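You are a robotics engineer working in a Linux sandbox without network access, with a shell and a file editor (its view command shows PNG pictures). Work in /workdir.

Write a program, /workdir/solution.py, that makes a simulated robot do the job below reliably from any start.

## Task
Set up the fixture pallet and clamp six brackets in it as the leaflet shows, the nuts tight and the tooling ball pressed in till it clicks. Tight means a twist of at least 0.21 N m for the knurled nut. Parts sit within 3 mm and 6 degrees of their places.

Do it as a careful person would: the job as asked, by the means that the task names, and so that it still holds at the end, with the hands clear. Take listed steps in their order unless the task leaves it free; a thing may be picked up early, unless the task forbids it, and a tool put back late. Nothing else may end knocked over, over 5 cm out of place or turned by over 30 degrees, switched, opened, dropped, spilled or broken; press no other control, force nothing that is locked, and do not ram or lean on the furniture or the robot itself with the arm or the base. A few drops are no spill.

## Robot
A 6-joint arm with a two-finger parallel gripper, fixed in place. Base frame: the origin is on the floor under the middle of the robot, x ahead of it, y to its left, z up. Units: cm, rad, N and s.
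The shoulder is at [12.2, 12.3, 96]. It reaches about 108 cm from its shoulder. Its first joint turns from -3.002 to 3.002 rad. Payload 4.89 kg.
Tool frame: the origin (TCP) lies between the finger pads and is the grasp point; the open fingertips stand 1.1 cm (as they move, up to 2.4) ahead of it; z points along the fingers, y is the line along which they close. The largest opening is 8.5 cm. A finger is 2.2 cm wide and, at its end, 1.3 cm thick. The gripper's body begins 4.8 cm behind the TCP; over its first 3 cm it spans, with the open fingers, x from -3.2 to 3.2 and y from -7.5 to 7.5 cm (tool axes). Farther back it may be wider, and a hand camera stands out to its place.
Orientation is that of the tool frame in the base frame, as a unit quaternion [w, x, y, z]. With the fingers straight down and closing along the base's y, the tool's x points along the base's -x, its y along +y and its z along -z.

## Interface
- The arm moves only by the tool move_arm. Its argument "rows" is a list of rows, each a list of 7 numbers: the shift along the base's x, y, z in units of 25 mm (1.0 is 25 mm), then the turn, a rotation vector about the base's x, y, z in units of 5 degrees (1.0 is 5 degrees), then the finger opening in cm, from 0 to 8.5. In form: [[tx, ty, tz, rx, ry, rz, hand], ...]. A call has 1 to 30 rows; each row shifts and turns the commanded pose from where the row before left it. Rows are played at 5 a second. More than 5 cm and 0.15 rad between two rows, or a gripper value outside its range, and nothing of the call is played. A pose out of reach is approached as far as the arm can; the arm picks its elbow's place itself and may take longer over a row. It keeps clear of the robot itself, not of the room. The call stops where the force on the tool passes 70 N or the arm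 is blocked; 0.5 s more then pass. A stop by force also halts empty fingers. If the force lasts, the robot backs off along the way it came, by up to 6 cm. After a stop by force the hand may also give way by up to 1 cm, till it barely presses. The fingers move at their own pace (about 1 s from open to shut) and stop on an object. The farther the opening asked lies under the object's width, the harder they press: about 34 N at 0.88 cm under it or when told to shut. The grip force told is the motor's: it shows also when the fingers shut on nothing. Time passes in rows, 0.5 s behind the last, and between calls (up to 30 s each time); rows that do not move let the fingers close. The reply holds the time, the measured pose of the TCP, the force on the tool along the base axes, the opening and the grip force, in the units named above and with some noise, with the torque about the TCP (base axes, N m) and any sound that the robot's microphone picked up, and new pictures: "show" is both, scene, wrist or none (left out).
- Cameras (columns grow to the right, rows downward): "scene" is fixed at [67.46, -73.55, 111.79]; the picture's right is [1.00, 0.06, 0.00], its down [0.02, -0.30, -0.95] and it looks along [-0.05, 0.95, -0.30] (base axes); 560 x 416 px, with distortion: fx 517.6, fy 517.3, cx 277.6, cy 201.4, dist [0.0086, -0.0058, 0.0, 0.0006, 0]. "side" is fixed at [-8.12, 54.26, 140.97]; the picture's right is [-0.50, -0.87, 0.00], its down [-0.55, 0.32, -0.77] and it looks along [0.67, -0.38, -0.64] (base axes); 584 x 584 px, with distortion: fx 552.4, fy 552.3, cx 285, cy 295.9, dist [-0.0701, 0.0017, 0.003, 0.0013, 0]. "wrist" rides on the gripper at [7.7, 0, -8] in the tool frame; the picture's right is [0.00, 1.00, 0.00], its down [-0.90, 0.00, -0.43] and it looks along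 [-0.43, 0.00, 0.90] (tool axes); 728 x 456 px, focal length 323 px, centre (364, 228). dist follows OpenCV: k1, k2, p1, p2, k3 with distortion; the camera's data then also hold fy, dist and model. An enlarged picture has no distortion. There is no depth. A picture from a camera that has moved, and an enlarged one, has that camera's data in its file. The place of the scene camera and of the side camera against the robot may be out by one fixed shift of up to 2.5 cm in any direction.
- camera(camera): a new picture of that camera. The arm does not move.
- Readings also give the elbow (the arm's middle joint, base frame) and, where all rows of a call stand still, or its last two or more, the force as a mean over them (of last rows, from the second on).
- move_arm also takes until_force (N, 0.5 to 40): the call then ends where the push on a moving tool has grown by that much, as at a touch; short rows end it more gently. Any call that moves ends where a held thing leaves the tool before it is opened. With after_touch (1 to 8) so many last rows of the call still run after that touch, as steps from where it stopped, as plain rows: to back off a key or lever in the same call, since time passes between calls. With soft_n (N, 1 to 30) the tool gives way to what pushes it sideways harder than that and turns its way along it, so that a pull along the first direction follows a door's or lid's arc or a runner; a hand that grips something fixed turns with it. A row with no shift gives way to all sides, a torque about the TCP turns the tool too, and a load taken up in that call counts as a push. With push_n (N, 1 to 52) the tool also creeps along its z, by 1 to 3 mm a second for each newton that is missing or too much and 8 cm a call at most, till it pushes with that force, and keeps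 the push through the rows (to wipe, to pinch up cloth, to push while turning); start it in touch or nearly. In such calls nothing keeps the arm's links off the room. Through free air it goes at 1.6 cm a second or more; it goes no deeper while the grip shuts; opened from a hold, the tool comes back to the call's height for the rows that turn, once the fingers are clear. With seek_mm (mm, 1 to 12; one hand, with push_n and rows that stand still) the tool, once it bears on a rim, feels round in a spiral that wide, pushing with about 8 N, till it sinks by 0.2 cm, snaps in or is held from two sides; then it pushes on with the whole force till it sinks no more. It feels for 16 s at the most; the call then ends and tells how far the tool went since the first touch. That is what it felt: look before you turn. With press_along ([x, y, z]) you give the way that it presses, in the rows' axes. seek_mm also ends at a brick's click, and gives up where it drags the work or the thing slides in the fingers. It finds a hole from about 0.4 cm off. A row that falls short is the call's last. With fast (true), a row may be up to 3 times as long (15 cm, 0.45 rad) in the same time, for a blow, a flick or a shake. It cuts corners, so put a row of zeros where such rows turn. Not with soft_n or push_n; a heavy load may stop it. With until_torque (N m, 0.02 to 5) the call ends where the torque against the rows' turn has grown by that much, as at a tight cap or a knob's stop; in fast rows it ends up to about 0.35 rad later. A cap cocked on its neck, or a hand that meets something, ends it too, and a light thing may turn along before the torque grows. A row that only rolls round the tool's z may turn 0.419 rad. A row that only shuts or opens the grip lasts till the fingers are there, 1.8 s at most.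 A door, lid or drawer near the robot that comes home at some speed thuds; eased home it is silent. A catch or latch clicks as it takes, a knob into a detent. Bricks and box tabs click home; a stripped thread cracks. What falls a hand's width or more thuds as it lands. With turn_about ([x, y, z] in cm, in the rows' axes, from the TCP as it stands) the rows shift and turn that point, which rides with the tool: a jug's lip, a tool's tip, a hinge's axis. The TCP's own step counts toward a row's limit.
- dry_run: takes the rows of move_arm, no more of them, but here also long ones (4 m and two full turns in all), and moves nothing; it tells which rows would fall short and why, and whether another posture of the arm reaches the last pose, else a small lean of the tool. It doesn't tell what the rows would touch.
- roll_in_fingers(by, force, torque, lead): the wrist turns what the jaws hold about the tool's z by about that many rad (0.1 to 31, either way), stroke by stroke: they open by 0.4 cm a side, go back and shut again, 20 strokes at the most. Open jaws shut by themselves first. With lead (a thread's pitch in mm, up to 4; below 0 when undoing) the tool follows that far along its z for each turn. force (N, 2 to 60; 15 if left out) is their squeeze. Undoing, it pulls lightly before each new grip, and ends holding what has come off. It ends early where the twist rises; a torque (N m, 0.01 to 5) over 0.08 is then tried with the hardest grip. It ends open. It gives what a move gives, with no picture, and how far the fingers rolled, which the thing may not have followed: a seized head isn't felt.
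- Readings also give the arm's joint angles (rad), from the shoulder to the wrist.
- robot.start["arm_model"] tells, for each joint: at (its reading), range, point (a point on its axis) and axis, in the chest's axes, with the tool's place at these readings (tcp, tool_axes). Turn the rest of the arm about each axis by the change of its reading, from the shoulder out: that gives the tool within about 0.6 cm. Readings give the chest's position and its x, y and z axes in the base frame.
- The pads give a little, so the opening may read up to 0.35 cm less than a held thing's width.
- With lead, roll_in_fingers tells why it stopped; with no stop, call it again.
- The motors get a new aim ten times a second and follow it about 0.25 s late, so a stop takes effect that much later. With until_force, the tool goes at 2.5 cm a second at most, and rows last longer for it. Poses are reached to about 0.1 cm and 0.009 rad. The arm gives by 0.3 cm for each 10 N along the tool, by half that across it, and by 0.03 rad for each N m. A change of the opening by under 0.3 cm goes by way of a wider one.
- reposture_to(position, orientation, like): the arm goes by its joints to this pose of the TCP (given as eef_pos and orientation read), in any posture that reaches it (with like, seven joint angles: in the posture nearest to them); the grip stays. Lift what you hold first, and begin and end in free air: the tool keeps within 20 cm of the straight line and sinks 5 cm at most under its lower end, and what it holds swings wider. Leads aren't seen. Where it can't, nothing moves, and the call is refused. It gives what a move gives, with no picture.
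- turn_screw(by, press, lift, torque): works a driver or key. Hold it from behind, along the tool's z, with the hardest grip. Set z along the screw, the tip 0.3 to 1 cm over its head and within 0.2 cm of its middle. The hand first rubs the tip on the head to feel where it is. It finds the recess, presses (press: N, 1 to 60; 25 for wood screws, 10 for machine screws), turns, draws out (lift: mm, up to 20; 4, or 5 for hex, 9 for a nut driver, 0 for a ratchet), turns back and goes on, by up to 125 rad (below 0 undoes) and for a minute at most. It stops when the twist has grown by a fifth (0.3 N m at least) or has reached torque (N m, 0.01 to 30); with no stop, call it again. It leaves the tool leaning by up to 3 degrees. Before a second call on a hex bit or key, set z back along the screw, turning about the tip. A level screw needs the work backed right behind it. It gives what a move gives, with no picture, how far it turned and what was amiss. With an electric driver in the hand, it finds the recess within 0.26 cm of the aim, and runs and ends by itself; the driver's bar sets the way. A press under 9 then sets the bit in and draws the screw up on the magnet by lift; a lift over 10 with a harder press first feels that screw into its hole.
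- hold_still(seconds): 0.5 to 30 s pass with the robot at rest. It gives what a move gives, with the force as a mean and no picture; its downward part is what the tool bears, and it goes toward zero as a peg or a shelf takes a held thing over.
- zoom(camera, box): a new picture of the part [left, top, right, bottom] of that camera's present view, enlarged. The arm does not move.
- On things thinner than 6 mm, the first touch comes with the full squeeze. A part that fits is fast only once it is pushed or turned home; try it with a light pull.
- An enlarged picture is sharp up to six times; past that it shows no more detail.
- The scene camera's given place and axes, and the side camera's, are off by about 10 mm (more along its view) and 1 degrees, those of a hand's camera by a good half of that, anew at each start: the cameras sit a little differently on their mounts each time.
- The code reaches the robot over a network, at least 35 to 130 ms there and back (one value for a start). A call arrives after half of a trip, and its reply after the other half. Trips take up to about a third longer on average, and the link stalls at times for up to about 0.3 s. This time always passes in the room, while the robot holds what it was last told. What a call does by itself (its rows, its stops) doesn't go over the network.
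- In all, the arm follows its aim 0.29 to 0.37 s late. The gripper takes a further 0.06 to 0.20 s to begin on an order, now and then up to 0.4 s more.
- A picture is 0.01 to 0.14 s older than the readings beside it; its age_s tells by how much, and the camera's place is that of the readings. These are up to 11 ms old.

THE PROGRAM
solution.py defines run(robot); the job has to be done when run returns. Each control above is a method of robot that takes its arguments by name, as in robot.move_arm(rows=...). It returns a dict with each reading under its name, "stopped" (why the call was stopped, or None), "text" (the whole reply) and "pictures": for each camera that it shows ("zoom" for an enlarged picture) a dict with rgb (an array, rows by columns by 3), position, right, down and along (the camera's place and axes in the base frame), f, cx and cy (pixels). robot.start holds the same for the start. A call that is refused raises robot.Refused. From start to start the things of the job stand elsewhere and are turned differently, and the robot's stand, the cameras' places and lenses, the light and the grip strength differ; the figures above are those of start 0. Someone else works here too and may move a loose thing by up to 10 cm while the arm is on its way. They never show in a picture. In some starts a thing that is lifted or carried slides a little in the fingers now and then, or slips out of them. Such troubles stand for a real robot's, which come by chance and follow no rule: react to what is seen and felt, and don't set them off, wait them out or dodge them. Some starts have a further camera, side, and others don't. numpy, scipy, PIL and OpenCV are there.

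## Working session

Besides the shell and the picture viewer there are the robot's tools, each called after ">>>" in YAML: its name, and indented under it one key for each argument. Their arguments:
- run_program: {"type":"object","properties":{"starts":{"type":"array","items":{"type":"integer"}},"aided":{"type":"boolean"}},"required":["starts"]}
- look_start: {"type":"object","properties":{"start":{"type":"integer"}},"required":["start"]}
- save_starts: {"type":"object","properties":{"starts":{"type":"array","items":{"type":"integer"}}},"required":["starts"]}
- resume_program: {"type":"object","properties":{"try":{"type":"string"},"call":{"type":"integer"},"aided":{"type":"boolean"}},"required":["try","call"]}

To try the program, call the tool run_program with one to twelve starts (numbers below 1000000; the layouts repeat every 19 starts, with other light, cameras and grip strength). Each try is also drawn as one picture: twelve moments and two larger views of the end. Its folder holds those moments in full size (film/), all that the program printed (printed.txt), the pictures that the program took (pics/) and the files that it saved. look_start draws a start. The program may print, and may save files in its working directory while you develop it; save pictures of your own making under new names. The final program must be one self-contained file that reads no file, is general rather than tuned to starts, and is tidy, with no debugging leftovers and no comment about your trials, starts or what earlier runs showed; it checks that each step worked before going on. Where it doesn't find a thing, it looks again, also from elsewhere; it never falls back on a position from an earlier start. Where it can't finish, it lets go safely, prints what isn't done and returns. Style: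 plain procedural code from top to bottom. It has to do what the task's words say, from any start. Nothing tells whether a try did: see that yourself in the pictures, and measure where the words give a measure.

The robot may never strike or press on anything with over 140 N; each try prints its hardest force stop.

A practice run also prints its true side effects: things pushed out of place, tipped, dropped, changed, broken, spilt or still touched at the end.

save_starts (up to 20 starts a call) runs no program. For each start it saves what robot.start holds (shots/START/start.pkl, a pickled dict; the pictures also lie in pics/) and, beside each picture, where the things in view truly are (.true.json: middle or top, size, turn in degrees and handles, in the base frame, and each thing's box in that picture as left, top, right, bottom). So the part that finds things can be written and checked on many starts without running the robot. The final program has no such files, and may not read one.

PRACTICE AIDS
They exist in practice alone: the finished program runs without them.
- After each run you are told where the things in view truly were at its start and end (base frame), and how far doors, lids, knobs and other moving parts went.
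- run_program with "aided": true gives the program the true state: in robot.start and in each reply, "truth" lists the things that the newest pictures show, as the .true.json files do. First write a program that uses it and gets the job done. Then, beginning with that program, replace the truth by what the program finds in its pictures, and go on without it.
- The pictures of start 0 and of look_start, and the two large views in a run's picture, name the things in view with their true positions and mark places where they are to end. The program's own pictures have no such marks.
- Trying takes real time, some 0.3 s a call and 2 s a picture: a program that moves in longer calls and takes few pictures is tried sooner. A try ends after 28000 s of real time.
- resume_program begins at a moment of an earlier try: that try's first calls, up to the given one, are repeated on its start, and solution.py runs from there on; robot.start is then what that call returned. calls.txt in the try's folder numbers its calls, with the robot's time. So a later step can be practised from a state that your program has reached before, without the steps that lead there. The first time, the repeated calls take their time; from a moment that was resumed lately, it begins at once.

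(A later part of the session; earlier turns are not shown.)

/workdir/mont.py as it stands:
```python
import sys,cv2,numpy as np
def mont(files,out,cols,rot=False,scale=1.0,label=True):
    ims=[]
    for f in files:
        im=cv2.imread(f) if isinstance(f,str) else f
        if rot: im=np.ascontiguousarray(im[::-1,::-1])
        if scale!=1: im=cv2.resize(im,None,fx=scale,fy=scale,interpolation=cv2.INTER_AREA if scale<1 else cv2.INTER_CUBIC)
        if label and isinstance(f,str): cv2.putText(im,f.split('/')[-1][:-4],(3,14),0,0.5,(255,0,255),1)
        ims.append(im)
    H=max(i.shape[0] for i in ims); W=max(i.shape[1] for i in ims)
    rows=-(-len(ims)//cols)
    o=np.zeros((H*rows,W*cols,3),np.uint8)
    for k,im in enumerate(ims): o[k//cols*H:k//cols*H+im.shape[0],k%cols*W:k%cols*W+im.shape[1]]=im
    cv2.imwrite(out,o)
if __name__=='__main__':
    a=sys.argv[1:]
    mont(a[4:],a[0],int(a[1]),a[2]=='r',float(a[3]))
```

```bash
cd /workdir; cat src/d_arm.py src/e_pallet.py
```

```text
# ---------------------------------------------------------------- the arm and the hand

OPEN = 8.5
CLEAR_HEIGHT = 11.0     # of the fingertips above the pallet on their way: what they carry clears the studs
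CAMERA_PITCH = np.radians(25.5)
CAMERA_MOUNT = make_pose((7.7, 0, -8), (0, -CAMERA_PITCH, 0)) @ flat_pose(0, 0, 0, np.pi / 2)


def finger_reach(gap):
    """How far the fingertips stand ahead of the TCP: they swing on 5.7 cm links."""
    return 2.4 - 5.715 + np.sqrt(5.715 ** 2 - (gap / 2 - 0.62) ** 2)


def hand_pieces(gap):
    """The corners of the hand's convex pieces, in the tool frame."""
    tip, half = finger_reach(gap), gap / 2
    inner, outer = (half + 0.65, tip - 4.35), (half + 2.44, tip - 5.0)

    def rounded(*pivots):
        return [(y + 0.7 * np.cos(a), z + 0.7 * np.sin(a)) for y, z in pivots for a in np.arange(8) * np.pi / 4]

    shapes = [(1.15, [(half - 0.03, tip + 0.04), (half + 0.8, tip + 0.04), (half + 0.8, tip - 3.8), (half - 0.03, tip - 3.8)]),
              (0.8, [(half + 0.7, tip - 0.1), (half + 1.4, tip - 0.7), (half + 1.7, tip - 3.8), (half + 0.7, tip - 3.8)]),
              (0.8, rounded(inner, outer)), (2.0, rounded((1.27, -7.65), inner)), (1.4, rounded((6.7, -3.9), (6.2, -8.7)))]
    pieces = [np.array([(x, side * y, z) for y, z in shape for x in (-width, width)])
              for width, shape in shapes for side in (-1, 1)]
    return pieces + [np.array(rectangle(-1.4, 1.4, -2.5, 2.5, -4.8) + rectangle(-3.3, 3.3, -4.4, 4.4, -7.0)
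                              + rectangle(-3.8, 3.8, -4.4, 4.4, -14))]


@lru_cache
def hand_points(gap):
    """Points on the hand, the camera, the box opposite it and the wrist, to test for room."""
    pieces = hand_pieces(gap) + [np.array(corners) for corners in (
        block(3, 10.5, -5, 5, -13, -6.3), block(-7.5, -3, -3.5, 3.5, -15, -8), block(-5.5, 5.5, -5.5, 5.5, -30, -15))]
    points = np.vstack([((corners[:, None] + corners) / 2).reshape(-1, 3) for corners in pieces])
    coarseness = np.where(points[:, 2:] > -2, 0.3, 1.0)
    return points[np.unique((points / coarseness).round() * coarseness, axis=0, return_index=True)[1]]


def tool_pose(position, heading, lean=0.0):
    """Fingers down, with the hand camera facing along heading; lean swings the fingers that way."""
    return flat_pose(*position, heading) @ make_pose(turn=(0, np.pi - lean, 0))


def raised(pose, height):
    return flat_pose(0, 0, height) @ pose


def arm_lengths(arm):
    points, axes = np.array(arm["point"]), np.array(arm["axis"])
    flat = points - np.outer((points - points[0]) @ axes[1], axes[1])
    return {"axis": points[0], "offset": (points[6] - points[0]) @ axes[1],
            "limbs": np.linalg.norm(flat[3] - flat[1]) + np.linalg.norm(flat[4] - flat[3]),
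            "wrist": np.linalg.norm(np.cross(flat[6] - flat[4], axes[6])),
            "hand": (np.array(arm["tcp"]) - points[5]) @ axes[6], "roll": arm["range"][6][1]}


def posture(cell, pose):
    """For a tool pose: the length that the arm has to spare, and the angle of its last joint."""
    arm = cell["arm"]
    centre = pose[:3, 3] - arm["hand"] * pose[:3, 2] - arm["axis"] - cell["chest"]
    bearing = np.arctan2(centre[1], centre[0]) - np.arcsin(min(1.0, arm["offset"] / np.hypot(*centre[:2])))
    across = np.array([-np.sin(bearing), np.cos(bearing), 0])
    outward = unit(np.cross(pose[:3, 2], across))
    spare = arm["limbs"] - np.linalg.norm(centre - arm["offset"] * across - arm["wrist"] * outward)
    return spare, np.arctan2(outward @ pose[:3, 1], -outward @ pose[:3, 0])


def reachable(cell, pose, spare=1.0):
    length, roll = posture(cell, pose)
    return length > spare and abs(roll) < cell["arm"]["roll"] - 0.1


def bearing_of(cell, point):
    """The direction from the arm's axis to a point."""
    away = np.asarray(point[:2]) - (cell["arm"]["axis"] + cell["chest"])[:2]
    return np.arctan2(away[1], away[0])


def note(cell, reply):
    """Keep a reply's readings."""
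    w, x, y, z = reply["orientation"]
    cell["tool"] = make_pose(reply["eef_pos"], Rotation.from_quat([x, y, z, w]).as_rotvec())
    cell["reply"], cell["gap"] = reply, reply["finger_gap"]
    return reply


def rows_between(cell, start, goal, stride):
    """Poses from start to goal; the hand rolls the way round that its last joint allows."""
    first, last = posture(cell, start)[1], posture(cell, goal)[1]
    roll = last - first
    swing = turn_of(goal @ flat_pose(0, 0, 0, -roll) @ inverse(start))
    if abs(roll) < 0.5:
        roll, swing = 0.0, turn_of(goal @ inverse(start))
    shift = goal[:3, 3] - start[:3, 3]
    count = int(max(1, np.ceil(np.linalg.norm(shift) / stride), np.ceil((abs(roll) + np.linalg.norm(swing)) / 0.14)))
    poses = []
    for share in np.arange(1, count + 1) / count:
        pose = make_pose(turn=share * swing) @ start @ flat_pose(0, 0, 0, share * roll)
        pose[:3, 3] = start[:3, 3] + share * shift
        poses.append(pose)
    return poses


def move(cell, goals, opening=None, stride=4.0, rest=0, **options):
    """Move the tool through the goal poses; gives the reason if the move was stopped."""
    if opening is not None:
        cell["opening"] = float(np.clip(opening, 0, OPEN))
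    poses = [cell["aim"]]
    for goal in goals:
        if np.abs(goal - poses[-1]).max() > 1e-4:
            poses += rows_between(cell, poses[-1], goal, stride)
    poses += poses[-1:] * rest
    for first in range(0, len(poses) - 1, 30):
        part = poses[first:first + 31]
        rows = [[*((b[:3, 3] - a[:3, 3]) / 2.5).tolist(), *(np.degrees(turn_of(b @ inverse(a))) / 5).tolist(),
                 cell["opening"]] for a, b in zip(part, part[1:])]
        reply = note(cell, cell["robot"].move_arm(rows=rows, show="none", **options))
        cell["aim"] = part[-1]
        if reply["stopped"] or np.abs(difference(cell["aim"], cell["tool"]) * (1, 1, 1, 15, 15, 15)).max() > 0.3:
            cell["aim"] = cell["tool"]
        if reply["stopped"]:
            return reply["stopped"]
    return None


def settle(cell, goal):
    """Correct what the readings show to be left of the way to the goal."""
    for _ in range(5):
        miss = difference(goal, cell["tool"])
        if (np.abs(miss) < (0.06, 0.06, 0.1, 0.008, 0.008, 0.008)).all():
            return
        cell["aim"] = shifted(goal, -0.7 * miss)
        if move(cell, [goal], rest=1, until_force=10):
            return


def travel(cell, goal, opening=None):
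    """Go to a pose by way of a safe height; behind the pallet, where the leaflet stands, go straight in and out."""
    ends = []
    for pose in (cell["aim"], goal):
        lowest = apply(pose, hand_points(OPEN))[:, 2].min()
        ends.append(raised(pose, max(0.0, cell["pallet"][2, 3] + CLEAR_HEIGHT - lowest)))
    fronts = [flat_pose(*(-max(0.0, apply(inverse(cell["pallet"]), pose[:3, 3])[1] - 16) * cell["pallet"][:3, 1])) @ pose
              for pose in ends]
    if span(ends[0][:3, 3], ends[1][:3, 3]) < 3 and np.linalg.norm(difference(*ends)[3:]) < 0.3:
        return move(cell, [goal], opening, 2, rest=1)
    return move(cell, [ends[0], *fronts, ends[1], goal], opening, 3.5, rest=1)


# ---------------------------------------------------------------- the hand camera

def add_screens(view, pieces):
    """Note the things that stand in a picture's way."""
    view["screens"] = [solid_of(corners) for corners in pieces]
    view["clear"] = ~silhouette(view, pieces, 3)


def make_view(cell, picture, on_hand=True):
    axes = Rotation.from_matrix(np.array([picture["right"], picture["down"], picture["along"]]).T)
    told = make_pose(picture["position"], axes.as_rotvec())
    view = {"rgb": np.ascontiguousarray(picture["rgb"]), "f": picture["f"], "pose": told,
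            "centre": np.array([picture["cx"], picture["cy"]]) - 0.5, "gains": cell["gains"]}
    if on_hand:
        view["tool"] = flat_pose(*cell["offset"]) @ told @ inverse(CAMERA_MOUNT)
        view["pose"] = view["tool"] @ cell["mount"]
        add_screens(view, [apply(view["tool"], corners) for corners in hand_pieces(cell["gap"])])
    return view


def wide_view(cell):
    return make_view(cell, cell["robot"].camera(camera="wrist")["pictures"]["wrist"])


def close_view(cell, point, radius):
    """An enlarged picture that shows radius round a point."""
    lens = dict(cell["lens"], pose=cell["tool"] @ cell["mount"])
    height, width = lens["rgb"].shape[:2]
    half = np.clip(radius * pixels_per_cm(lens, flat_pose(*point)), height / 12, height / 2) * np.array([width / height, 1])
    middle = np.clip(project(lens, point), half, (width, height) - half)
    box = [int(round(edge)) for edge in (*(middle - half), *(middle + half))]
    return make_view(cell, cell["robot"].zoom(camera="wrist", box=box)["pictures"]["zoom"])


def looking_at(point, distance, heading, lean):
    """The tool pose that puts a point in the middle of the hand camera's picture."""
    pose = tool_pose((0, 0, 0), heading, lean)
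    pose[:3, 3] = np.asarray(point) - apply(pose @ CAMERA_MOUNT, (0, 0, distance))
    return pose


def viewpoint(cell, point, distance, lean):
    """A pose that looks at a point from the robot's side; it leans further out where the arm is too short."""
    pose = looking_at(point, distance, bearing_of(cell, point), lean)
    while not reachable(cell, pose, 2) and lean < 0.9:
        lean += 0.05
        pose = looking_at(point, distance, bearing_of(cell, point), lean)
    return pose


def open_cell(robot):
    """The state that all steps share."""
    start = robot.start
    cell = {"robot": robot, "arm": arm_lengths(start["arm_model"]), "chest": np.array(start["chest position"]),
            "mount": CAMERA_MOUNT, "offset": np.zeros(3), "opening": OPEN, "gains": None, "placed": []}
    note(cell, start)
    cell["aim"] = cell["tool"]
    cell["offset"] = cell["tool"][:3, 3] - make_view(cell, start["pictures"]["wrist"])["tool"][:3, 3]
    cell["lens"] = make_view(cell, start["pictures"]["wrist"])
    return cell


# ---------------------------------------------------------------- colours

def balance(picture):
    """The gains that give the green bench in a picture its usual colour and brightness."""
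    rgb = cv2.blur(picture, (5, 5)).reshape(-1, 3)[::7].astype(float)
    greenness = 1 - (rgb[:, 0] + rgb[:, 2] + 16) / (2 * rgb[:, 1] + 16)
    bench = rgb[(greenness > 0.09) & (greenness < 0.25) & (rgb[:, 1] > 70) & (rgb[:, 1] >= rgb.max(1))]
    return np.array([128, 157, 136]) / np.median(bench, 0) if len(bench) > 500 else np.ones(3)


def colours(view):
    """Masks of the picture's colours."""
    if "colours" not in view:
        gains = balance(view["rgb"]) if view["gains"] is None else view["gains"]
        rgb = cv2.GaussianBlur((view["rgb"] * gains).astype(np.float32), (0, 0), 0.7)
        red, green, blue = (rgb[..., k] + 8 for k in range(3))
        masks = {"green": (green > 1.08 * red) & (green > 1.04 * blue) & (green > 0.55 * (red + blue)) & (green > 65),
                 "blue": (red < np.where(blue > 145, 0.9, 0.66) * blue) & (green < 1.02 * blue) & (blue > 75),
                 "red": (green < 0.58 * red) & (green - blue < 0.2 * red) & (red > 35),
                 "orange": (blue < 0.52 * red) & (green - blue >= 0.2 * red) & (red > green) & (red > 45)}
        masks["grey"] = ~(masks["green"] | masks["blue"] | masks["red"] | masks["orange"])
        masks["light"] = masks["grey"] & (green > 122)
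        masks["dark"] = masks["grey"] & (green < 140)
        even = cv2.morphologyEx(green, cv2.MORPH_GRADIENT, disc(1)) < 0.11 * green
        masks["bare"] = (masks["green"] | masks["blue"]) & even
        masks["shiny"] = ~(masks["bare"] | masks["red"] | masks["orange"])
        view["colours"] = masks
    return view["colours"]


# ---------------------------------------------------------------- finding the pallet and calibrating the camera

def spot_pallet(cell, view):
    """The pallet's pose in a picture taken from high above, or None."""
    eye, scale = view["pose"][:3, 3], 3
    ticks = np.arange(-70 * scale, 70 * scale) / scale
    ground = np.stack([*np.meshgrid(eye[0] + ticks, eye[1] + ticks), np.full((len(ticks),) * 2, BENCH_HEIGHT + 2.2)], -1)
    grey = mask_at(view, colours(view)["grey"], ground).astype(np.uint8)
    best = (0.6, None)
    for width in (2, 4):
        plates = cv2.morphologyEx(cv2.medianBlur(grey, 7), cv2.MORPH_OPEN, disc(width * scale))
        for contour in cv2.findContours(plates, cv2.RETR_EXTERNAL, cv2.CHAIN_APPROX_SIMPLE)[0]:
            (u, v), sides, angle = cv2.minAreaRect(contour)
            if not (26 < max(sides) / scale < 44 and 10 < min(sides) / scale < 19):
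                continue
            middle = ground[int(v), int(u)]
            yaw = np.radians(angle if sides[0] > sides[1] else angle + 90)
            if np.sin(bearing_of(cell, middle) - yaw) < 0:
                yaw += np.pi
            for size in (1.0, (PALLET[3] - PALLET[2]) * scale / min(sides)):
                pose = flat_pose(*(eye + size * (middle - eye)), yaw) @ flat_pose(*-MODELS["pallet"]["middle"])
                pose = search([view], MODELS["pallet"], pose, 4, np.radians(np.arange(-8, 9, 2)), 0.3)[1]
                pose = refine([view], MODELS["pallet"], pose, (2, 2, 3, 0.05), (1.2, 0.8, 0.6, 0.4, 0.3))
                best = max(best, (agreement(view, MODELS["pallet"], pose, 0.2), pose), key=lambda item: item[0])
    return best[1]


def find_pallet(cell):
    """Look down where the scene camera shows the orange nests, then all along the space in front of the robot."""
    scene = make_view(cell, cell["robot"].start["pictures"]["scene"], on_hand=False)
    rows, columns = np.nonzero(cv2.erode(colours(scene)["orange"].astype(np.uint8), disc(1)))
    places = [cell["tool"][:2, 3]] + [62 * np.array([np.cos(a), np.sin(a)]) for a in (0.4, 0.0, 0.8, -0.4, 1.2, -0.8)]
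    if len(rows) > 30:
        places.insert(0, np.median(on_plane(scene, np.stack([columns, rows], 1), BENCH_HEIGHT + 1.2), 0)[:2])
    for place in places:
        place = place * np.clip(np.hypot(*place) - 8, 48, 66) / np.hypot(*place)
        move(cell, [looking_at((*place, BENCH_HEIGHT), 52, bearing_of(cell, place), -CAMERA_PITCH)], OPEN, rest=1)
        view = wide_view(cell)
        pose = spot_pallet(cell, view)
        if pose is not None:
            cell["gains"] = balance(view["rgb"])
            return pose
    return None


def calibrate(cell, pallet):
    """Fit the pallet's pose and the hand camera's true mount to pictures from several sides; True if they agree."""
    model, views, marks, gaps = MODELS["pallet"], [], [], []
    corners = np.array(rectangle(-10, 10, -4, 6, 0) + [(x, 0, STUD_TOP) for x in STUDS])
    for x, distance, heading, lean, radius in ((0, 36, 0, -0.6, 12), (0, 30, 0, 0.35, 11), (4.8, 22, 1.3, 0, 9),
                                               (4.8, 19, 0, 0, 7), (-1, 22, -1.4, 0, 9)):
        point = apply(pallet, (x, 1.2, 2))
        move(cell, [looking_at(point, distance, yaw_of(pallet) + np.pi / 2 + heading, lean)], rest=2)
        view = close_view(cell, point, radius)
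        pose = search([view], model, pallet, 2.5, np.radians([-2, -1, 0, 1, 2]), 0.2)[1]
        pose = refine([view], model, pose, (1, 1, 2, 0.02, 0.02, 0.02), (0.8, 0.6, 0.4, 0.3, 0.2, 0.1))
        gaps.append(cell["tool"][:3, 3] - view["tool"][:3, 3])
        if agreement(view, model, pose, 0.08) > 0.55:
            views.append(view)
            marks.append(project(view, apply(pose, corners)))
    if len(views) < 4:
        return False

    def scene_of(values):
        mount = cell["mount"] @ make_pose(values[4:7], values[7:])
        return [(dict(view, pose=view["tool"] @ mount), shifted(pallet, values[:4])) for view in views]

    def misses(values):
        return np.concatenate([(project(view, apply(pose, corners)) - mark).ravel()
                               for (view, pose), mark in zip(scene_of(values), marks)])

    rough = least_squares(misses, np.zeros(10), loss="soft_l1").x
    values = rough + fit_edges(model, lambda v: scene_of(rough + v), [1, 1, 1, 0.05, 1, 1, 1, 0.03, 0.03, 0.03],
                               (0.25, 0.15, 0.1, 0.07, 0.07))
    fits = [agreement(view, model, pose, 0.08) for view, pose in scene_of(values)]
    cell["pallet"] = flat_pose(*np.mean(gaps, 0)) @ shifted(pallet, values[:4])
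    cell["offset"] = cell["offset"] + np.mean(gaps, 0)
    cell["mount"] = cell["mount"] @ make_pose(values[4:7], values[7:])
    cell["bench"] = cell["pallet"][2, 3] + PALLET[4]
    return np.median(fits) > 0.65
```

```bash
cd /workdir; cat src/f_survey.py src/g_pick.py
```

```text
# ---------------------------------------------------------------- finding the loose parts

GRID, GRID_CORNER = 0.4, (-68, -22)
COUNT = {"nest": 3, "nut": 3, "strap": 3, "bracket": 6, "washer": 3, "ball": 1}    # the easiest to see first
COLOUR = {"nest": "orange", "bracket": "light", "strap": "dark", "washer": "grey", "nut": "red", "ball": "shiny"}
TURNS = {"nest": np.radians(np.arange(0, 180, 6)), "bracket": np.radians(np.arange(0, 180, 9)),
         "strap": np.radians(np.arange(0, 180, 9))}
SURE, LIKELY = 0.55, 0.35
FLOORS = {"washer": (1.7, 0.8, 0.0)}    # above the bench: on a peg, on the pegs' plate, on the bench


def bench_grid(cell, height):
    """Points at a height above the bench, in rows and columns along the pallet's axes."""
    x, y = np.meshgrid(np.arange(GRID_CORNER[0], 60, GRID), np.arange(GRID_CORNER[1], 54, GRID))
    return apply(cell["pallet"], np.stack([x, y, np.full(x.shape, PALLET[4] + height)], -1))


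def grid_index(cell, points):
    """The columns and rows of the grid under some points."""
    return np.rint((apply(inverse(cell["pallet"]), points)[..., :2] - GRID_CORNER) / GRID).astype(np.int32)


def colour_share(views, points, names):
    """For each point, the share of the pictures showing it that have one of these colours there."""
    votes = seen = 0.0
    for view in views:
        clear = view["clear"]
        votes = votes + mask_at(view, clear & np.any([colours(view)[name] for name in names], 0), points)
        seen = seen + mask_at(view, clear, points)
    return (votes / np.maximum(seen, 1)).astype(np.float32)


def bench_area(cell, views):
    """The cells of the grid that lie on the green bench, whatever stands on them."""
    green = (colour_share(views, bench_grid(cell, 0), ["green"]) > 0.6).astype(np.uint8)
    green = cv2.morphologyEx(green, cv2.MORPH_OPEN, disc(5))
    area = np.zeros_like(green)
    if green.any():
        cv2.fillConvexPoly(area, cv2.convexHull(cv2.findNonZero(green)), 1)
    return area


def body_points(model):
    """Points well inside a model's outline."""
    points = np.vstack([edge[0] for edge in model["edges"]])
    return model["middle"] + 0.7 * (points[::len(points) // 60 + 1] - model["middle"])


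def best_views(views, model, pose, count):
    """The pictures that show a part whole and largest."""
    points = apply(pose, model["middle"] + 1.6 * (body_points(model) - model["middle"]))
    shown = [mask_at(view, view["clear"], points).mean() for view in views]
    order = sorted(range(len(views)), key=lambda k: -shown[k] ** 3 * pixels_per_cm(views[k], pose))
    return [views[k] for k in order[:count] if shown[k] > max(0.5, 0.85 * max(shown))]


def likeness(views, kind, pose, slack):
    """From 0 to 1: how well the pictures show this part at this pose, by its edges and its colour."""
    model = MODELS[kind]
    points = apply(pose, body_points(model))
    tinted = np.mean([colour_share([view], points, [COLOUR[kind]]).mean() for view in views])
    return np.mean([agreement(view, model, pose, slack) for view in views]) * min(1.0, tinted / 0.6)


def fit_near(views, kind, place):
    """The part of a kind that suits the pictures best near a place: (likeness, pose)."""
    model = MODELS[kind]
    pose = flat_pose(*(place - model["middle"]))
    chosen = best_views(views, model, pose, 2 if kind in TURNS else 3)
    if not chosen:
        return 0.0, pose
    score, pose = search(chosen, model, pose, *((3.0, TURNS[kind], 0.3) if kind in TURNS else (1.6, [0], 0.12)))
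    if score < 0.22:
        return 0.0, pose
    chosen = best_views(views, model, pose, 3) or chosen
    pose = refine(chosen, model, pose, (0.5, 0.5, 0.3, 0.1 if kind in TURNS else 1e-4), (0.5, 0.3, 0.2))
    return likeness(chosen, kind, pose, 0.12), pose


def find_parts(cell, views, wanted):
    """The loose parts that the pictures show: for each kind a list of (likeness, pose), the likeliest first."""
    foot = bench_grid(cell, 0)
    x, y = np.moveaxis(apply(inverse(cell["pallet"]), foot)[..., :2], -1, 0)
    room = (bench_area(cell, views) > 0) & ((np.abs(x) > PALLET[1]) | (y < PALLET[2]) | (y > PALLET[3]))
    things = room & (colour_share(views, foot, ["green", "blue"]) < 0.3)
    bulky = cv2.morphologyEx(things.astype(np.uint8), cv2.MORPH_OPEN, disc(int(4.5 / GRID)), borderValue=0)
    room = cv2.erode(room.astype(np.uint8), disc(2))
    prior = room * (1 - cv2.dilate(bulky, disc(3))) * (1.3 - cv2.GaussianBlur(things.astype(np.float32), (0, 0), 2 / GRID))
    parts = {}
    for kind, count in wanted.items():
        found, size = [], np.array(SIZE[kind][:2])
        for floor in FLOORS.get(kind, (0.0,)):
            points = bench_grid(cell, floor + MODELS[kind]["middle"][2])
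            share = cv2.GaussianBlur(colour_share(views, points, [COLOUR[kind]]), (0, 0), 0.25 * size.min() / GRID)
            merit = (share > (0.55 if kind in TURNS else 0.7)) * share * (prior + room * (kind in ("nest", "nut")))
            while merit.max() > 0 and sum(score > SURE for score, _ in found) < count:
                place = points.reshape(-1, 3)[merit.argmax()]
                merit[np.hypot(*np.moveaxis(points - place, -1, 0)[:2]) < (2.6 if kind in TURNS else 1.5)] = 0
                score, pose = fit_near(views, kind, place)
                rivals = [item for item in found if span(pose[:3, 3], item[1][:3, 3]) < 0.8 * size.min()]
                if score > max([LIKELY] + [item[0] for item in rivals]):
                    found = [item for item in found if all(item is not rival for rival in rivals)] + [(score, pose)]
                if score > SURE:
                    covered = (np.abs(apply(inverse(pose), foot)[..., :2]) < size / 2 + 0.5).all(-1)
                    merit[covered] = prior[covered] = 0
        parts[kind] = sorted(found, key=lambda item: -item[0])
    return parts


def still_needed(cell):
    return {kind: count - sum(kind == other for other, _ in cell["placed"]) for kind, count in COUNT.items()}


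def known_pieces(cell, but=None):
    """The corners of the convex pieces of the pallet and of every known part, save the one at the pose given."""
    things = [("pallet", cell["pallet"])] + cell["placed"]
    things += [(kind, pose) for kind, found in cell["loose"].items() for _, pose in found[:still_needed(cell)[kind]]]
    return [apply(pose, corners) for kind, pose in things for corners in MODELS[kind]["pieces"]
            if but is None or kind == "pallet" or np.linalg.norm(pose[:3, 3] - but[:3, 3]) > 1.5]


def other_heights(cell, views):
    """How high anything else may stand on each cell: space is free where bare bench or a known thing shows through."""
    through = []
    for view in views:
        through.append((colours(view)["bare"] | silhouette(view, known_pieces(cell), 4)) & view["clear"])
    area = bench_area(cell, views)
    filled = np.maximum.accumulate(area.any(1)[:, None] | (area > 0), 0)
    heights, levels = np.zeros(area.shape, np.float32), (0.2, 0.7, 1.3, 2, 3, 4, 5.5, 7, 9, 12, 16, 22)
    for level, above in zip(levels, levels[1:]):
        points = bench_grid(cell, level)[filled]
        filled[filled] = ~np.any([mask_at(view, mask, points) for view, mask in zip(views, through)], 0)
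        heights[filled] = above
    return cv2.morphologyEx(heights, cv2.MORPH_OPEN, np.ones((2, 2), np.uint8))


def survey(cell, again):
    """Look over the whole bench for the parts that are still needed; each new look is from other places."""
    views, (dx, dy, distance) = [], ((0, 0, 38), (7, 5, 33), (-6, -4, 33), (3, 9, 42))[again % 4]
    for x, y, lean in ((-42, 5, -0.35), (-15, 5, -0.35), (10, 5, -0.35), (30, 5, -0.35),
                       (30, 27, 0.05), (8, 27, 0.05), (-16, 27, 0.05), (-42, 27, 0.05)):
        pose = viewpoint(cell, apply(cell["pallet"], (x + dx, y + dy, PALLET[4])), distance, lean + 0.02 * dy * (y > 10))
        if views:
            move(cell, [pose], 0, rest=2)
        else:
            travel(cell, pose, 0)
        views.append(wide_view(cell))
    cell["loose"] = find_parts(cell, views, still_needed(cell))
    cell["others"] = other_heights(cell, views)
    cell["green"] = (bench_area(cell, views) > 0) & (colour_share(views, bench_grid(cell, 0), ["blue"]) < 0.3)


# ---------------------------------------------------------------- choosing a grasp

# A grip: the direction in which the fingers close (None: any), the part's width there, the grip's middle, how far
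# the fingertips go past that middle, how low they may go, and whether the part can be fitted with this grip.
GRIPS = {"nest": [(None, 1.8, (0, 0, 2.4), 1.05, 1.32, True)],
         "bracket": [(np.pi / 2, 5.8, (0, 0, 3.44), 1.7, 0.9, True), (np.pi / 2, 5.8, (0, 0, 3.44), 0.85, 0.9, True),
                     (0.0, 0.8, (0, 0, 2.3), 1.0, 0.9, False)],
         "strap": [(np.pi / 2, 2.78, (0, 0, 0.6), 0.48, 0.12, True), (0.0, 7.6, (0, 0, 0.4), 0.28, 0.12, False),
                   (np.pi / 2, 2.78, (1.6, 0, 0.6), 0.48, 0.12, False), (np.pi / 2, 2.78, (-1.6, 0, 0.6), 0.48, 0.12, False)],
         "washer": [(None, 2.37, (0, 0, 0.3), 0.75, -0.45, True)],
         "nut": [(None, 2.95, (0, 0, 1.2), 1.03, 0.15, True)],
         "ball": [(None, 1.57, (0, 0, 2.0), 0.52, 1.3, True)]}
LEANS = np.radians([0, 10, 20, 30, 38, -10, -20, -30, -40, -50])
STAND_OFF = 5.5


def obstacle_maps(cell, pose):
    """Height maps of what stands round a part, widened by two margins, each with the cost of touching it."""
    known = np.zeros_like(cell["others"])
    for corners in sorted(known_pieces(cell, pose), key=lambda corners: corners[:, 2].max()):
        cv2.fillConvexPoly(known, cv2.convexHull(grid_index(cell, corners)), corners[:, 2].max() - cell["bench"])
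    floor, others = pose[2, 3] - cell["bench"], cell["others"]
    if floor > 0.6:
        others = np.where(others > floor + 5.5, others, 0).astype(np.float32)
    return [(known, 10), (cv2.dilate(known, disc(1)), 3), (cv2.dilate(known, disc(3)), 0.4),
            (others, 3), (cv2.dilate(others, disc(2)), 0.4)]


def clash(cell, maps, points):
    """The cost of having the hand's points there."""
    columns, rows = grid_index(cell, points).T
    rows, columns = rows.clip(0, maps[0][0].shape[0] - 1), columns.clip(0, maps[0][0].shape[1] - 1)
    above = points[:, 2] - cell["bench"]
    cost = 100.0 * (above.min() < 0.03)
    for heights, weight in maps:
        cost += weight * np.clip(2 * (heights[rows, columns] - above).max(), 0, 1)
    return cost


def placings(cell, kind, target, held):
    """The ways round that the part may sit at its target and the arm can put it there, the easiest first."""
    turns = (0, np.pi) if kind != "bracket" else (0,)
    poses = [target @ flat_pose(0, 0, 0, turn) for turn in turns]
    poses = [pose for pose in poses if reachable(cell, raised(pose, 9) @ inverse(held), 0.5)]
    return sorted(poses, key=lambda pose: abs(posture(cell, pose @ inverse(held))[1]))


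def plan_grasp(cell, kind, pose, target, tried):
    """The cheapest grasp of a part, or None; a grasp that is not fit for placing serves to move the part first."""
    maps, best = obstacle_maps(cell, pose), {"cost": 50.0}
    on_peg = kind == "washer" and pose[2, 3] > cell["bench"] + 1.4
    for lean in LEANS:
        for number, (axis, width, middle, past, lowest, fit) in enumerate(GRIPS[kind]):
            fit = fit and lean == 0
            base_cost = 0.3 * number + 2.0 * (not fit) + abs(lean)
            if base_cost > best["cost"]:
                continue
            lowest = lowest if on_peg else max(lowest, 0.12)
            past = min(past, (middle[2] - lowest - 1.1 * abs(np.sin(lean))) / np.cos(lean))
            headings = np.arange(24) * np.pi / 12 if axis is None else axis + np.array([-0.5, 0.5]) * np.pi
            for room in (1.5, 0.7):
                opening = min(OPEN, width + room)
                points = np.vstack([hand_points(opening), hand_points(width)])
                for heading in headings + (yaw_of(pose) if kind in TURNS else bearing_of(cell, pose[:3, 3])):
                    tool = tool_pose(apply(pose, middle), heading, lean) @ flat_pose(0, 0, past - finger_reach(width))
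                    if not (reachable(cell, tool, 0.6) and reachable(cell, raised(tool, 3), 0.3)):
                        continue
                    held = inverse(tool) @ (pose if kind in TURNS else flat_pose(*pose[:3, 3], heading))
                    if fit and not placings(cell, kind, target, held):
                        continue
                    cost = base_cost + 0.35 * (room < 1) + 0.04 * abs(posture(cell, tool)[1])
                    cost += 0.08 * np.linalg.norm(difference(tool, cell["tool"])[3:]) * (span(tool[:3, 3], cell["tool"][:3, 3]) < 6)
                    cost += 4.0 * sum((np.abs(difference(tool, other)) < (0.6, 0.6, 0.4, 0.3, 0.3, 0.3)).all() for other in tried)
                    if cost < best["cost"]:
                        cost += clash(cell, maps, apply(tool, points))
                    if cost < best["cost"]:
                        best = {"cost": cost, "tool": tool, "held": held, "width": width, "opening": opening, "fit": fit}
    return best if "tool" in best else None


# ---------------------------------------------------------------- picking a part up

def look_closely(cell, kind, pose):
    """Measure a loose part from just above it; gives its pose, or None if it is not there."""
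    model = MODELS[kind]
    view = close_view(cell, apply(pose, model["middle"]), max(SIZE[kind]) / 2 + 1.4)
    pose = search([view], model, pose, 1.2, np.radians(np.arange(-12, 13, 3)) if kind in TURNS else [0], 0.08)[1]
    pose = refine([view], model, pose, (0.3, 0.3, 0.1, 0.05 if kind in TURNS else 1e-4), (0.3, 0.2, 0.1, 0.06))
    if likeness([view], kind, pose, 0.05) < 0.5:
        return None
    if pose[2, 3] < cell["bench"] + 0.15:
        pose = refine([view], model, raised(pose, cell["bench"] - pose[2, 3]), (0.3, 0.3, 1e-4, 1e-4), (0.1, 0.06))
    if kind == "bracket":
        ends = [pose, pose @ flat_pose(0, 0, 0, np.pi)]
        pose = max(ends, key=lambda end: agreement(view, MODELS["bores"], end, 0.06))
    return pose


def backed_off(cell, tool):
    """The pose from which a grasp is approached."""
    for distance in (STAND_OFF, 4.0):
        pose = tool @ flat_pose(0, 0, -distance)
        if reachable(cell, pose, 0.3):
            break
    return pose


def let_go(cell, opening):
    move(cell, [], opening, rest=3)
    move(cell, [backed_off(cell, cell["aim"])], stride=1.5, rest=1)


def holding(cell, grasp):
    return abs(cell["gap"] - grasp["width"]) < 0.3 and cell["reply"]["grip_force"] > 8


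def pick(cell, kind, pose, target, tried):
    """Look at a part from above, take it and lift it; gives the grasp, or None."""
    grasp = plan_grasp(cell, kind, pose, target, tried)
    for _ in range(3):
        if grasp is None or travel(cell, backed_off(cell, grasp["tool"]), grasp["opening"]):
            return None
        seen = look_closely(cell, kind, pose)
        if seen is None:
            return None
        hover, pose = grasp["tool"], seen
        grasp = plan_grasp(cell, kind, pose, target, tried)
        if grasp and (np.abs(difference(grasp["tool"], hover)) < (1.5, 1.5, 1.5, 0.3, 0.3, 0.3)).all():
            break
    else:
        return None
    move(cell, [grasp["tool"] @ flat_pose(0, 0, -4.5)], grasp["opening"], rest=1)
    move(cell, [grasp["tool"] @ flat_pose(0, 0, -0.6)], stride=0.5, until_force=6) or move(
        cell, [grasp["tool"]], stride=0.2, rest=1, until_force=6)
    if np.linalg.norm(difference(grasp["tool"], cell["tool"])[:3]) < 0.4:
        settle(cell, grasp["tool"])
        move(cell, [], 0, rest=2)
        if holding(cell, grasp):
            grasp["held"] = inverse(cell["tool"]) @ grasp["tool"] @ grasp["held"]
            move(cell, [raised(cell["aim"], 3)], stride=1)
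            return grasp
    tried.append(grasp["tool"])
    let_go(cell, grasp["opening"])
    return None


def set_down(cell, kind, grasp):
    """Stand the held part on a free spot of the bench where it is easy to take; gives its pose, or None."""
    pose = cell["tool"] @ grasp["held"]
    maps = obstacle_maps(cell, flat_pose(0, 0, cell["bench"]))
    free = (maps[0][0] + cell["others"] == 0) & cell["green"]
    room, spots = GRID * cv2.distanceTransform(free.astype(np.uint8), cv2.DIST_L2, 5), bench_grid(cell, 0)
    points, best = hand_points(grasp["opening"]), (np.inf, None)
    for spot, clear in zip(spots[::3, ::3].reshape(-1, 3), room[::3, ::3].ravel()):
        spare = clear - np.hypot(*SIZE[kind][:2]) / 2
        if spare < 0.3 or not reachable(cell, tool_pose(spot + 8 * UP, bearing_of(cell, spot)), 4):
            continue
        for turn in (0, -0.8, 0.8, -1.6, 1.6):
            cost = 3 / min(spare, 4.0) + 0.01 * span(spot, pose[:3, 3]) + 0.1 * abs(turn)
            place = flat_pose(*spot, yaw_of(pose) + bearing_of(cell, spot) - bearing_of(cell, pose[:3, 3]) + turn)
            tool = place @ inverse(grasp["held"])
            if cost < best[0] and reachable(cell, tool):
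                best = min(best, (cost + clash(cell, maps, apply(tool, points)), place), key=lambda item: item[0])
    place = best[1]
    if place is None or travel(cell, raised(place, 2.5) @ inverse(grasp["held"])) or not measure_held(cell, kind, grasp):
        return None
    move(cell, [raised(place, 1) @ inverse(grasp["held"])], stride=0.5, until_force=6) or move(
        cell, [raised(place, -0.3) @ inverse(grasp["held"])], stride=0.15, until_force=4)
    let_go(cell, grasp["opening"])
    return place


def measure_held(cell, kind, grasp):
    """Measure how the part lies in the fingers, in which it may have slid or swung; False if it is gone."""
    if not holding(cell, grasp):
        return False
    model, best = MODELS[kind], (0.0, grasp["held"])
    view = close_view(cell, apply(cell["tool"] @ grasp["held"], model["middle"]) - 0.4 * UP, max(SIZE[kind]) / 2 + 1.0)
    down = -cell["tool"][2, :3]
    for pitch in (0, -0.15, 0.15):
        for slide in (0, 0.3, 0.6, 0.9, 1.2, -0.3, -0.6):
            start = shifted(grasp["held"], np.r_[slide * down, 0, pitch, 0])
            held = shifted(start, fit_edges(model, lambda v: [(view, view["tool"] @ shifted(start, v))],
                                            (0.3, 0.2, 0.3, 0.02, 0.08, 0.03), (0.35, 0.25, 0.15, 0.08, 0.05)))
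            best = max(best, (agreement(view, model, view["tool"] @ held, 0.04), held), key=lambda item: item[0])
            if best[0] > 0.7:
                break
        if best[0] > 0.6:
            break
    if best[0] > 0.4:
        grasp["held"] = inverse(cell["tool"]) @ view["tool"] @ best[1]
    return True
```

```bash
cd /workdir; cat src/h_place.py dev_log.py build.sh dev.py
```

```text
# ---------------------------------------------------------------- fitting a part

# Heights in the pallet's frame: of a seated part's underside, of the first thing that it meets on its way down,
# and of what the fingertips would meet.
SEAT = {"nest": 0.0, "bracket": 0.8, "strap": 3.8, "washer": 5.0, "nut": 5.6, "ball": 0.25}
ENTRY = {"nest": STUD_TOP, "bracket": 1.2, "strap": STUD_TOP, "washer": STUD_TOP, "nut": STUD_TOP, "ball": BUSH[2]}
TIP_FLOOR = {"nest": 0.0, "bracket": 1.2, "strap": 3.0, "washer": 5.0, "nut": 5.0, "ball": BUSH[2]}
NUT_PITCH_MM, NUT_TWIST = 1.25, 0.33


def targets(cell):
    """Every part and its place, in the leaflet's order."""
    places = [("nest", x, 0, 0) for x in STUDS]
    places += [("bracket", x + side, 0, 0) for x in STUDS for side in (-2.4, 2.4)]
    places += [("strap", x, 0, 0) for x in STUDS]
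    places += [(kind, x, 0, np.pi / 2) for kind in ("washer", "nut") for x in STUDS]
    places += [("ball", *BUSH[:2], np.pi / 2)]
    return [(kind, cell["pallet"] @ flat_pose(x, y, SEAT[kind], yaw)) for kind, x, y, yaw in places]


def height_left(cell, grasp, target):
    """How far the held part is above its seat."""
    return (cell["tool"] @ grasp["held"])[2, 3] - target[2, 3]


def lower(cell, grasp, target, height, force):
    """Lower the held part towards a height above its seat, until it presses with the force."""
    goal = raised(target, height) @ inverse(grasp["held"])
    return move(cell, [raised(cell["aim"], goal[2, 3] - cell["aim"][2, 3])], stride=0.3, until_force=force)


def insert(cell, kind, grasp, target):
    """Put the held part in its place; False if it will not go there or has left the fingers."""
    entry = ENTRY[kind] - SEAT[kind]
    if travel(cell, raised(target, entry + 2.2) @ inverse(grasp["held"])):
        return False
    for attempt in range(5):
        if not measure_held(cell, kind, grasp):
            return False
        aside = flat_pose(0.09 * np.cos(2.2 * attempt), 0.09 * np.sin(2.2 * attempt), 0) if attempt > 1 else np.eye(4)
        goal = raised(target @ aside, entry + 0.4) @ inverse(grasp["held"])
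        move(cell, [goal], stride=0.8, rest=1, until_force=8)
        settle(cell, goal)
        tips = (cell["tool"][2, 3] - finger_reach(grasp["width"])) - height_left(cell, grasp, target) - cell["pallet"][2, 3]
        stop_at = max(-0.3, TIP_FLOOR[kind] + 0.05 - tips)
        lower(cell, grasp, target, stop_at, 8)
        enough = {"nut": entry + 0.1, "ball": entry - 0.5}.get(kind, max(stop_at, 0) + 0.15)
        if height_left(cell, grasp, target) > enough and not measure_held(cell, kind, grasp):
            return False
        if enough < height_left(cell, grasp, target) < entry - 0.5:
            lower(cell, grasp, target, stop_at, 18)
        if height_left(cell, grasp, target) < enough:
            return holding(cell, grasp)
        move(cell, [raised(cell["aim"], entry + 1.0 - height_left(cell, grasp, target))], stride=0.8, rest=1)
    return False


def tighten(cell):
    """Run the nut down in the fingers until it takes the twist; True if it did."""
    for _ in range(5):
        reply = note(cell, cell["robot"].roll_in_fingers(by=31, force=15, torque=NUT_TWIST, lead=NUT_PITCH_MM))
        cell["aim"] = cell["tool"]
        if reply["stopped"]:
            return True
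    return False


def press_home(cell, grasp, target):
    """Press the ball into the bush until it clicks; True if it was heard."""
    for force in (15, 22, 30):
        move(cell, [raised(cell["aim"], -1.5)], stride=0.1, until_force=force)
        if "heard" in cell["reply"]["text"]:
            return True
    return False


def measure_seat(cell, kind, target):
    """How far the part under the hand is from its target; None if it is not to be seen there."""
    model, best = MODELS[kind], (0.45, None)
    view = close_view(cell, apply(target, model["middle"]), max(SIZE[kind]) / 2 + 0.8)
    play = 0.15 if kind == "bracket" else 0.05
    for height in (0, 0.4, 0.8):
        pose = refine([view], model, raised(target, height), (play, play, 0.2, 0.02 if kind in TURNS else 1e-4), (0.3, 0.2, 0.1, 0.06))
        best = max(best, (likeness([view], kind, pose, 0.05), pose), key=lambda item: item[0])
    return None if best[1] is None else difference(best[1], target)


def fit_part(cell, kind, target):
    """Fetch a part of a kind and fit it at the target; True once it is seen to sit there."""
    tried, looks = [], 0
    for _ in range(10):
        if not cell["loose"][kind]:
            looks += 1
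            survey(cell, looks)
            continue
        score, pose = cell["loose"][kind].pop(0)
        grasp = pick(cell, kind, pose, target, tried)
        if grasp is None:
            if score > SURE:
                cell["loose"][kind] = []
            continue
        if not grasp["fit"]:
            place = set_down(cell, kind, grasp)
            cell["loose"][kind] = [] if place is None else [(1.0, place)] + cell["loose"][kind]
            continue
        place = placings(cell, kind, target, grasp["held"])[0]
        done = insert(cell, kind, grasp, place)
        if done and kind == "nut":
            done = tighten(cell)
        if done and kind == "ball":
            done = press_home(cell, grasp, place)
        let_go(cell, grasp["width"] + 1.2)
        miss = measure_seat(cell, kind, place)
        if done and miss is not None and np.linalg.norm(miss[:3]) < 0.25:
            cell["placed"].append((kind, target))
            return True
        cell["loose"][kind] = []
    return False


def run(robot):
    cell = open_cell(robot)
    pallet = find_pallet(cell)
    if pallet is None or not calibrate(cell, pallet):
        print("Not done: the pallet was not found.")
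        return
    survey(cell, 0)
    for kind, target in targets(cell):
        if not fit_part(cell, kind, target):
            print("Not done:", still_needed(cell))
            break
    move(cell, [raised(cell["aim"], 10)], rest=1)


# ======== development logging (not part of the final program)
import pickle,builtins,time as _time,traceback
LOG=open('log.txt','w'); np.set_printoptions(precision=2,suppress=True,linewidth=170)
G={'n':0,'pic':0,'t':0,'view':None,'surveys':0,'t0':_time.time(),'truth':None}
def log(*a): builtins.print('%4d'%G['n'],*a,file=LOG,flush=True)
def deg(d): return None if d is None else np.r_[d[:3],np.degrees(d[3:])]
class Count:
    def __init__(s,r): s.r=r; s.start=r.start; s.Refused=r.Refused
    def __getattr__(s,k):
        def f(**kw):
            G['n']+=1; r=getattr(s.r,k)(**kw)
            if r.get('truth'): G['truth']=r['truth']
            st=r.get('stopped'); h=[l for l in r['text'].split('\n') if l.startswith('heard')]
            if k=='roll_in_fingers': log('     ROLL',[l for l in r['text'].split('\n') if l.split(':')[0] not in('orientation','joint angles','elbow','chest position','chest axes','time_s')])
            elif (st and 'changed by as much' not in st) or h: log('     !!',k,st,h,r.get('eef_pos'),r.get('finger_gap'),r.get('wrist_force'))
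            return r
        return f
def slim(v): return {k:v[k] for k in ('f','pose','centre','tool','gains')}|{'png':cv2.imencode('.png',v['rgb'])[1],'gap':v.get('gap')}
def shot(model,pose,name):
    view=G['view']; im=np.ascontiguousarray(view['rgb'][...,::-1]).copy()
    if pose is not None:
        for p in seen_edges(view,model,pose)[1]: cv2.circle(im,tuple((p*16).astype(int)),14,(255,0,255),-1,cv2.LINE_AA,4)
    cv2.imwrite('d%04d_%s.jpg'%(G['n'],name),im)
    pickle.dump((slim(view),pose),open('d%04d_%s.pkl'%(G['n'],name),'wb'))
def wrapped(name):
    def deco(f):
        old=globals()[name]; globals()[name]=lambda *a,**k: f(old,*a,**k)
    return deco
def inP(cell,pose): q=inverse(cell['pallet'])@pose; return np.r_[q[:3,3],np.degrees(yaw_of(q))]
@wrapped('make_view')
def _(old,cell,*a,**k): v=old(cell,*a,**k); v['gap']=cell['gap']; G['view']=v; return v
@wrapped('calibrate')
def _(old,cell,p): r=old(cell,p); log('calibrate',r,r and cell['pallet'][:3,3],r and np.degrees(yaw_of(cell['pallet']))); return r
@wrapped('find_parts')
def _(old,cell,views,wanted):
    G['surveys']+=1; pickle.dump(dict(cell={k:v for k,v in cell.items() if k not in('robot','reply','lens')},views=[slim(v) for v in views]),open('survey%d.pkl'%G['surveys'],'wb'))
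    t=_time.time(); r=old(cell,views,wanted); log('SURVEY %.0fs'%(_time.time()-t))
    for k,L in r.items():
        if wanted[k]: log('   ',k,' '.join('%.2f@%s'%(s,inP(cell,p).round(1).tolist()) for s,p in L[:wanted[k]+2]))
    return r
@wrapped('plan_grasp')
def _(old,cell,kind,pose,*a):
    r=old(cell,kind,pose,*a)
    if r is None or r['cost']>0.3: log('   plan',kind,inP(cell,pose),r and 'cost %.2f fit %s open %.1f lean %.0f posture %s'%(r['cost'],r['fit'],r['opening'],np.degrees(np.arccos(min(1,-r['tool'][2,2]))),np.array(posture(cell,r['tool']))))
    return r
@wrapped('look_closely')
def _(old,cell,kind,pose):
    r=old(cell,kind,pose); shot(MODELS[kind],pose if r is None else r,kind+'_look')
    log('   look',kind,'NOT THERE %s'%inP(cell,pose) if r is None else '%s %.2f moved %s'%(inP(cell,r),likeness([G['view']],kind,r,.05),deg(difference(r,pose))[[0,1,2,5]]), [round(agreement(G['view'],MODELS['bores'],r@flat_pose(0,0,0,t),.06),2) for t in (0,np.pi)] if kind=='bracket' and r is not None else ''); return r
@wrapped('measure_held')
def _(old,cell,kind,grasp):
    h=grasp['held']; r=old(cell,kind,grasp)
    if r:
        p=cell['tool']@grasp['held']; d=deg(difference(grasp['held'],h)); shot(MODELS[kind],p,kind+'_held')
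        log('   held %.2f'%agreement(G['view'],MODELS[kind],p,.04),d,'SLID' if np.abs(d[:3]).max()>.25 or np.abs(d[3:]).max()>3 else '')
    else: log('   held GONE gap',cell['gap'])
    return r
@wrapped('lower')
def _(old,cell,grasp,target,height,force):
    a=deg(difference(cell['tool']@grasp['held'],target)); r=old(cell,grasp,target,height,force); log('   lower',force,bool(r),'from',a[:2],'to',deg(difference(cell['tool']@grasp['held'],target)),cell['reply']['wrist_force']); return r
@wrapped('measure_seat')
def _(old,cell,kind,target):
    r=old(cell,kind,target); p=target if r is None else shifted(target,r); shot(MODELS[kind],p,kind+'_seat'); log('   seat',deg(r),'%.2f'%likeness([G['view']],kind,p,.05)); return r
for _n in ('pick','insert','set_down','tighten','press_home'):
    @wrapped(_n)
    def _(old,cell,*a,_n=_n):
        r=old(cell,*a)
        if r is None or r is False or _n=='set_down': log('  ',_n,'->',r if r is None or r is False else inP(cell,r),'gap',cell['gap'])
        return r
@wrapped('fit_part')
def _(old,cell,kind,target):
    log('==',kind,inP(cell,target),'sim %.0f real %.0f'%(cell['reply']['time_s'],_time.time()-G['t0'])); r=old(cell,kind,target)
    if not r: log('FAILED',kind)
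    return r
@wrapped('run')
def _(old,robot):
    try: old(Count(robot))
    except Exception: log(traceback.format_exc()); raise
    log('END real %.0f'%(_time.time()-G['t0']))
#!/bin/bash
# usage: build.sh [extra dev file]
cd /workdir; cat src/*.py $@ > solution.py; python3 -m py_compile solution.py && echo built
import json,cv2,numpy as np,glob,os
for _f in sorted(glob.glob('/workdir/src/*.py')): exec(compile(open(_f).read(),_f,'exec'))
np.set_printoptions(precision=3,suppress=True,linewidth=170)
def rawview(f):
    f=f[:-4] if f.endswith('.png') else f
    c=json.load(open(f+'.json')); P=np.eye(4)
    P[:3,:3]=Rotation.from_matrix(np.array([c['right'],c['down'],c['along']]).T).as_matrix(); P[:3,3]=c['position']
    return dict(rgb=np.ascontiguousarray(cv2.imread(f+'.png')[...,::-1]),pose=P,f=c['f'],centre=np.array([c['cx'],c['cy']])-.5,screens=[],name=f,gains=None)
def draw(view,model,pose,im=None,col=(255,0,255),scale=1):
    if im is None: im=cv2.resize(np.ascontiguousarray(view['rgb'][...,::-1]),None,fx=scale,fy=scale,interpolation=cv2.INTER_CUBIC)
    pts,pix,n=seen_edges(view,model,pose)
    for p in pix: cv2.circle(im,tuple((((p+.5)*scale-.5)*16).astype(int)),14,col,-1,cv2.LINE_AA,4)
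    return im
def edge_report(model,scene,reach=0.15):
    """per fixed edge: shift that would fit best"""
    for k,(P,T) in enumerate(model['edges']):
        circle=np.linalg.norm(T.mean(0))<0.1; c=P.mean(0)
        def sc(v): return scene
        A=[];b=[];w=[]
        m=dict(model,edges=[(P,T)],rods=[],balls=[])
        for view,pose in scene:
            pts,pix,n=seen_edges(view,m,pose)
            if not len(pts): continue
            off,cl=match_edges(view,pix,n,max(2,reach*pixels_per_cm(view,pose)))
            ds=[np.tile(e,(len(pts),1)) for e in np.eye(3)]+([unit(pts-c)] if circle else [])
            A.append(np.stack([np.sum((project(view,apply(pose,pts+1e-3*d))-pix)*n,1)/1e-3 for d in ds],1)); b.append(off); w.append(cl)
        if not A: continue
        A=np.vstack(A);b=np.concatenate(b);w=np.concatenate(w); x=np.zeros(A.shape[1])
        for s in (6,3,2,1,1,.7):
            ww=w/(1+((A@x-b)/s)**2)**2; x=np.linalg.solve(A.T@(A*ww[:,None])+np.eye(len(x))*5,A.T@(ww*b))
        print(k,'circle' if circle else 'line',c,('r %.3f'%np.linalg.norm(P[0]-c)) if circle else T[0],'->',c+x[:3],('r %.3f'%(np.linalg.norm(P[0]-c)+x[3])) if circle else '','n %d inl %.2f'%(len(b),ww.mean()))
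def bundle(build,dims,scene_of,spread,reaches,dimspread=None,verbose=True,x0=None):
    """like fit_edges, with the model's dimensions free. dims: dict"""
    names=list(dims); d0=np.array([dims[k] for k in names],float); nd=len(names)
    sp=np.r_[[ (dimspread or {}).get(k,0.3) for k in names],spread]; x=np.zeros(len(sp))
    if x0 is not None: x[nd:]=x0
    B=lambda x: build(**dict(zip(names,d0+x[:nd])))
    def allp(m,view,pose):
        eye=apply(inverse(pose),view['pose'][:3,3]); e=outline(m,eye); return np.vstack([a[0] for a in e])
    for reach in reaches:
        m=B(x); M=[]
        for view,pose in scene_of(x[nd:]):
            pts,pix,n=seen_edges(view,m,pose); A=allp(m,view,pose)
            from scipy.spatial import cKDTree
            idx=cKDTree(A).query(pts)[1]
            rp=max(2,reach*pixels_per_cm(view,pose)); off,cl=match_edges(view,pix,n,rp)
            M.append((idx,pix+off[:,None]*n,n,cl,np.full(len(pts),rp),pts,len(A)))
        def res(x,m=None):
            return np.concatenate([np.sum((project(view,apply(pose,k[5] if m is None else allp(m,view,pose)[k[0]]))-k[1])*k[2],1) for (view,pose),k in zip(scene_of(x[nd:]),M)])
        r=res(x); J=[]
        for j,e in enumerate(np.eye(len(x))):
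            J.append((res(x+1e-6*e,B(x+1e-6*e) if j<nd else None)-r)/1e-6)
        J=np.stack(J,1); cl=np.concatenate([k[3] for k in M]); sc=.3*np.concatenate([k[4] for k in M]); ch=np.zeros(len(x))
        for wd in (2.5,1.5,1,1):
            w=cl/(1+((r+J@ch)/(wd*sc))**2)**2/(3*sc)**2
            H=J.T@(J*w[:,None])+np.diag(sp**-2.); ch=-np.linalg.solve(H,J.T@(w*r)+x/sp**2)
        x=x+ch
    sd=np.sqrt(np.diag(np.linalg.inv(H)))
    if verbose: print({k:'%.3f+-%.3f'%(v,s) for k,v,s in zip(names,d0+x[:nd],sd)},'median miss px %.2f'%np.median(np.abs(r[cl>.5])))
    return B(x),x[nd:]
import pickle,mont
def survey_data(i):
    d=glob.glob(f'/workdir/runs/00[678]_start{i}/survey.pkl')[0]; s=pickle.load(open(d,'rb'))
    T=json.load(open(f'/workdir/shots/{i}/pics/000_scene.true.json'))['things']
    g=balance(s['views'][2]['rgb'])
    for v in s['views']: v['gains']=g; add_screens(v,[apply(v['tool'],c) for c in hand_pieces(8.5)])
    return s['cell'],s['views'],T
def bgr(v): return np.ascontiguousarray(v['rgb'][...,::-1])
```

```bash
cd /workdir; cd runs/014_start0; python3 ../../mont.py /tmp/m.png 3 n 0.7 d0044_nest_seat.jpg d0046_nest_look.jpg d0056_nest_held.jpg d0061_nest_held.jpg d0064_nest_held.jpg d0068_nest_held.jpg d0088_nest_held.jpg d0093_nest_seat.jpg d0038_nest_held.jpg; sed -n 50,70p calls.txt | cut -c1-300
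```

```text
50 92.5 s move_arm
51 93.6 s move_arm
52 94.7 s move_arm
53 96.2 s move_arm
54 97.5 s move_arm
55 100.9 s move_arm
56 100.9 s zoom
57 102.7 s move_arm
58 103.8 s move_arm
59 105.0 s move_arm
60 108.3 s move_arm
61 108.4 s zoom
62 112.0 s move_arm
63 114.7 s move_arm
64 114.7 s zoom
65 117.4 s move_arm
66 118.5 s move_arm
67 123.9 s move_arm
68 124.0 s zoom
69 126.9 s move_arm
70 129.7 s move_arm
```

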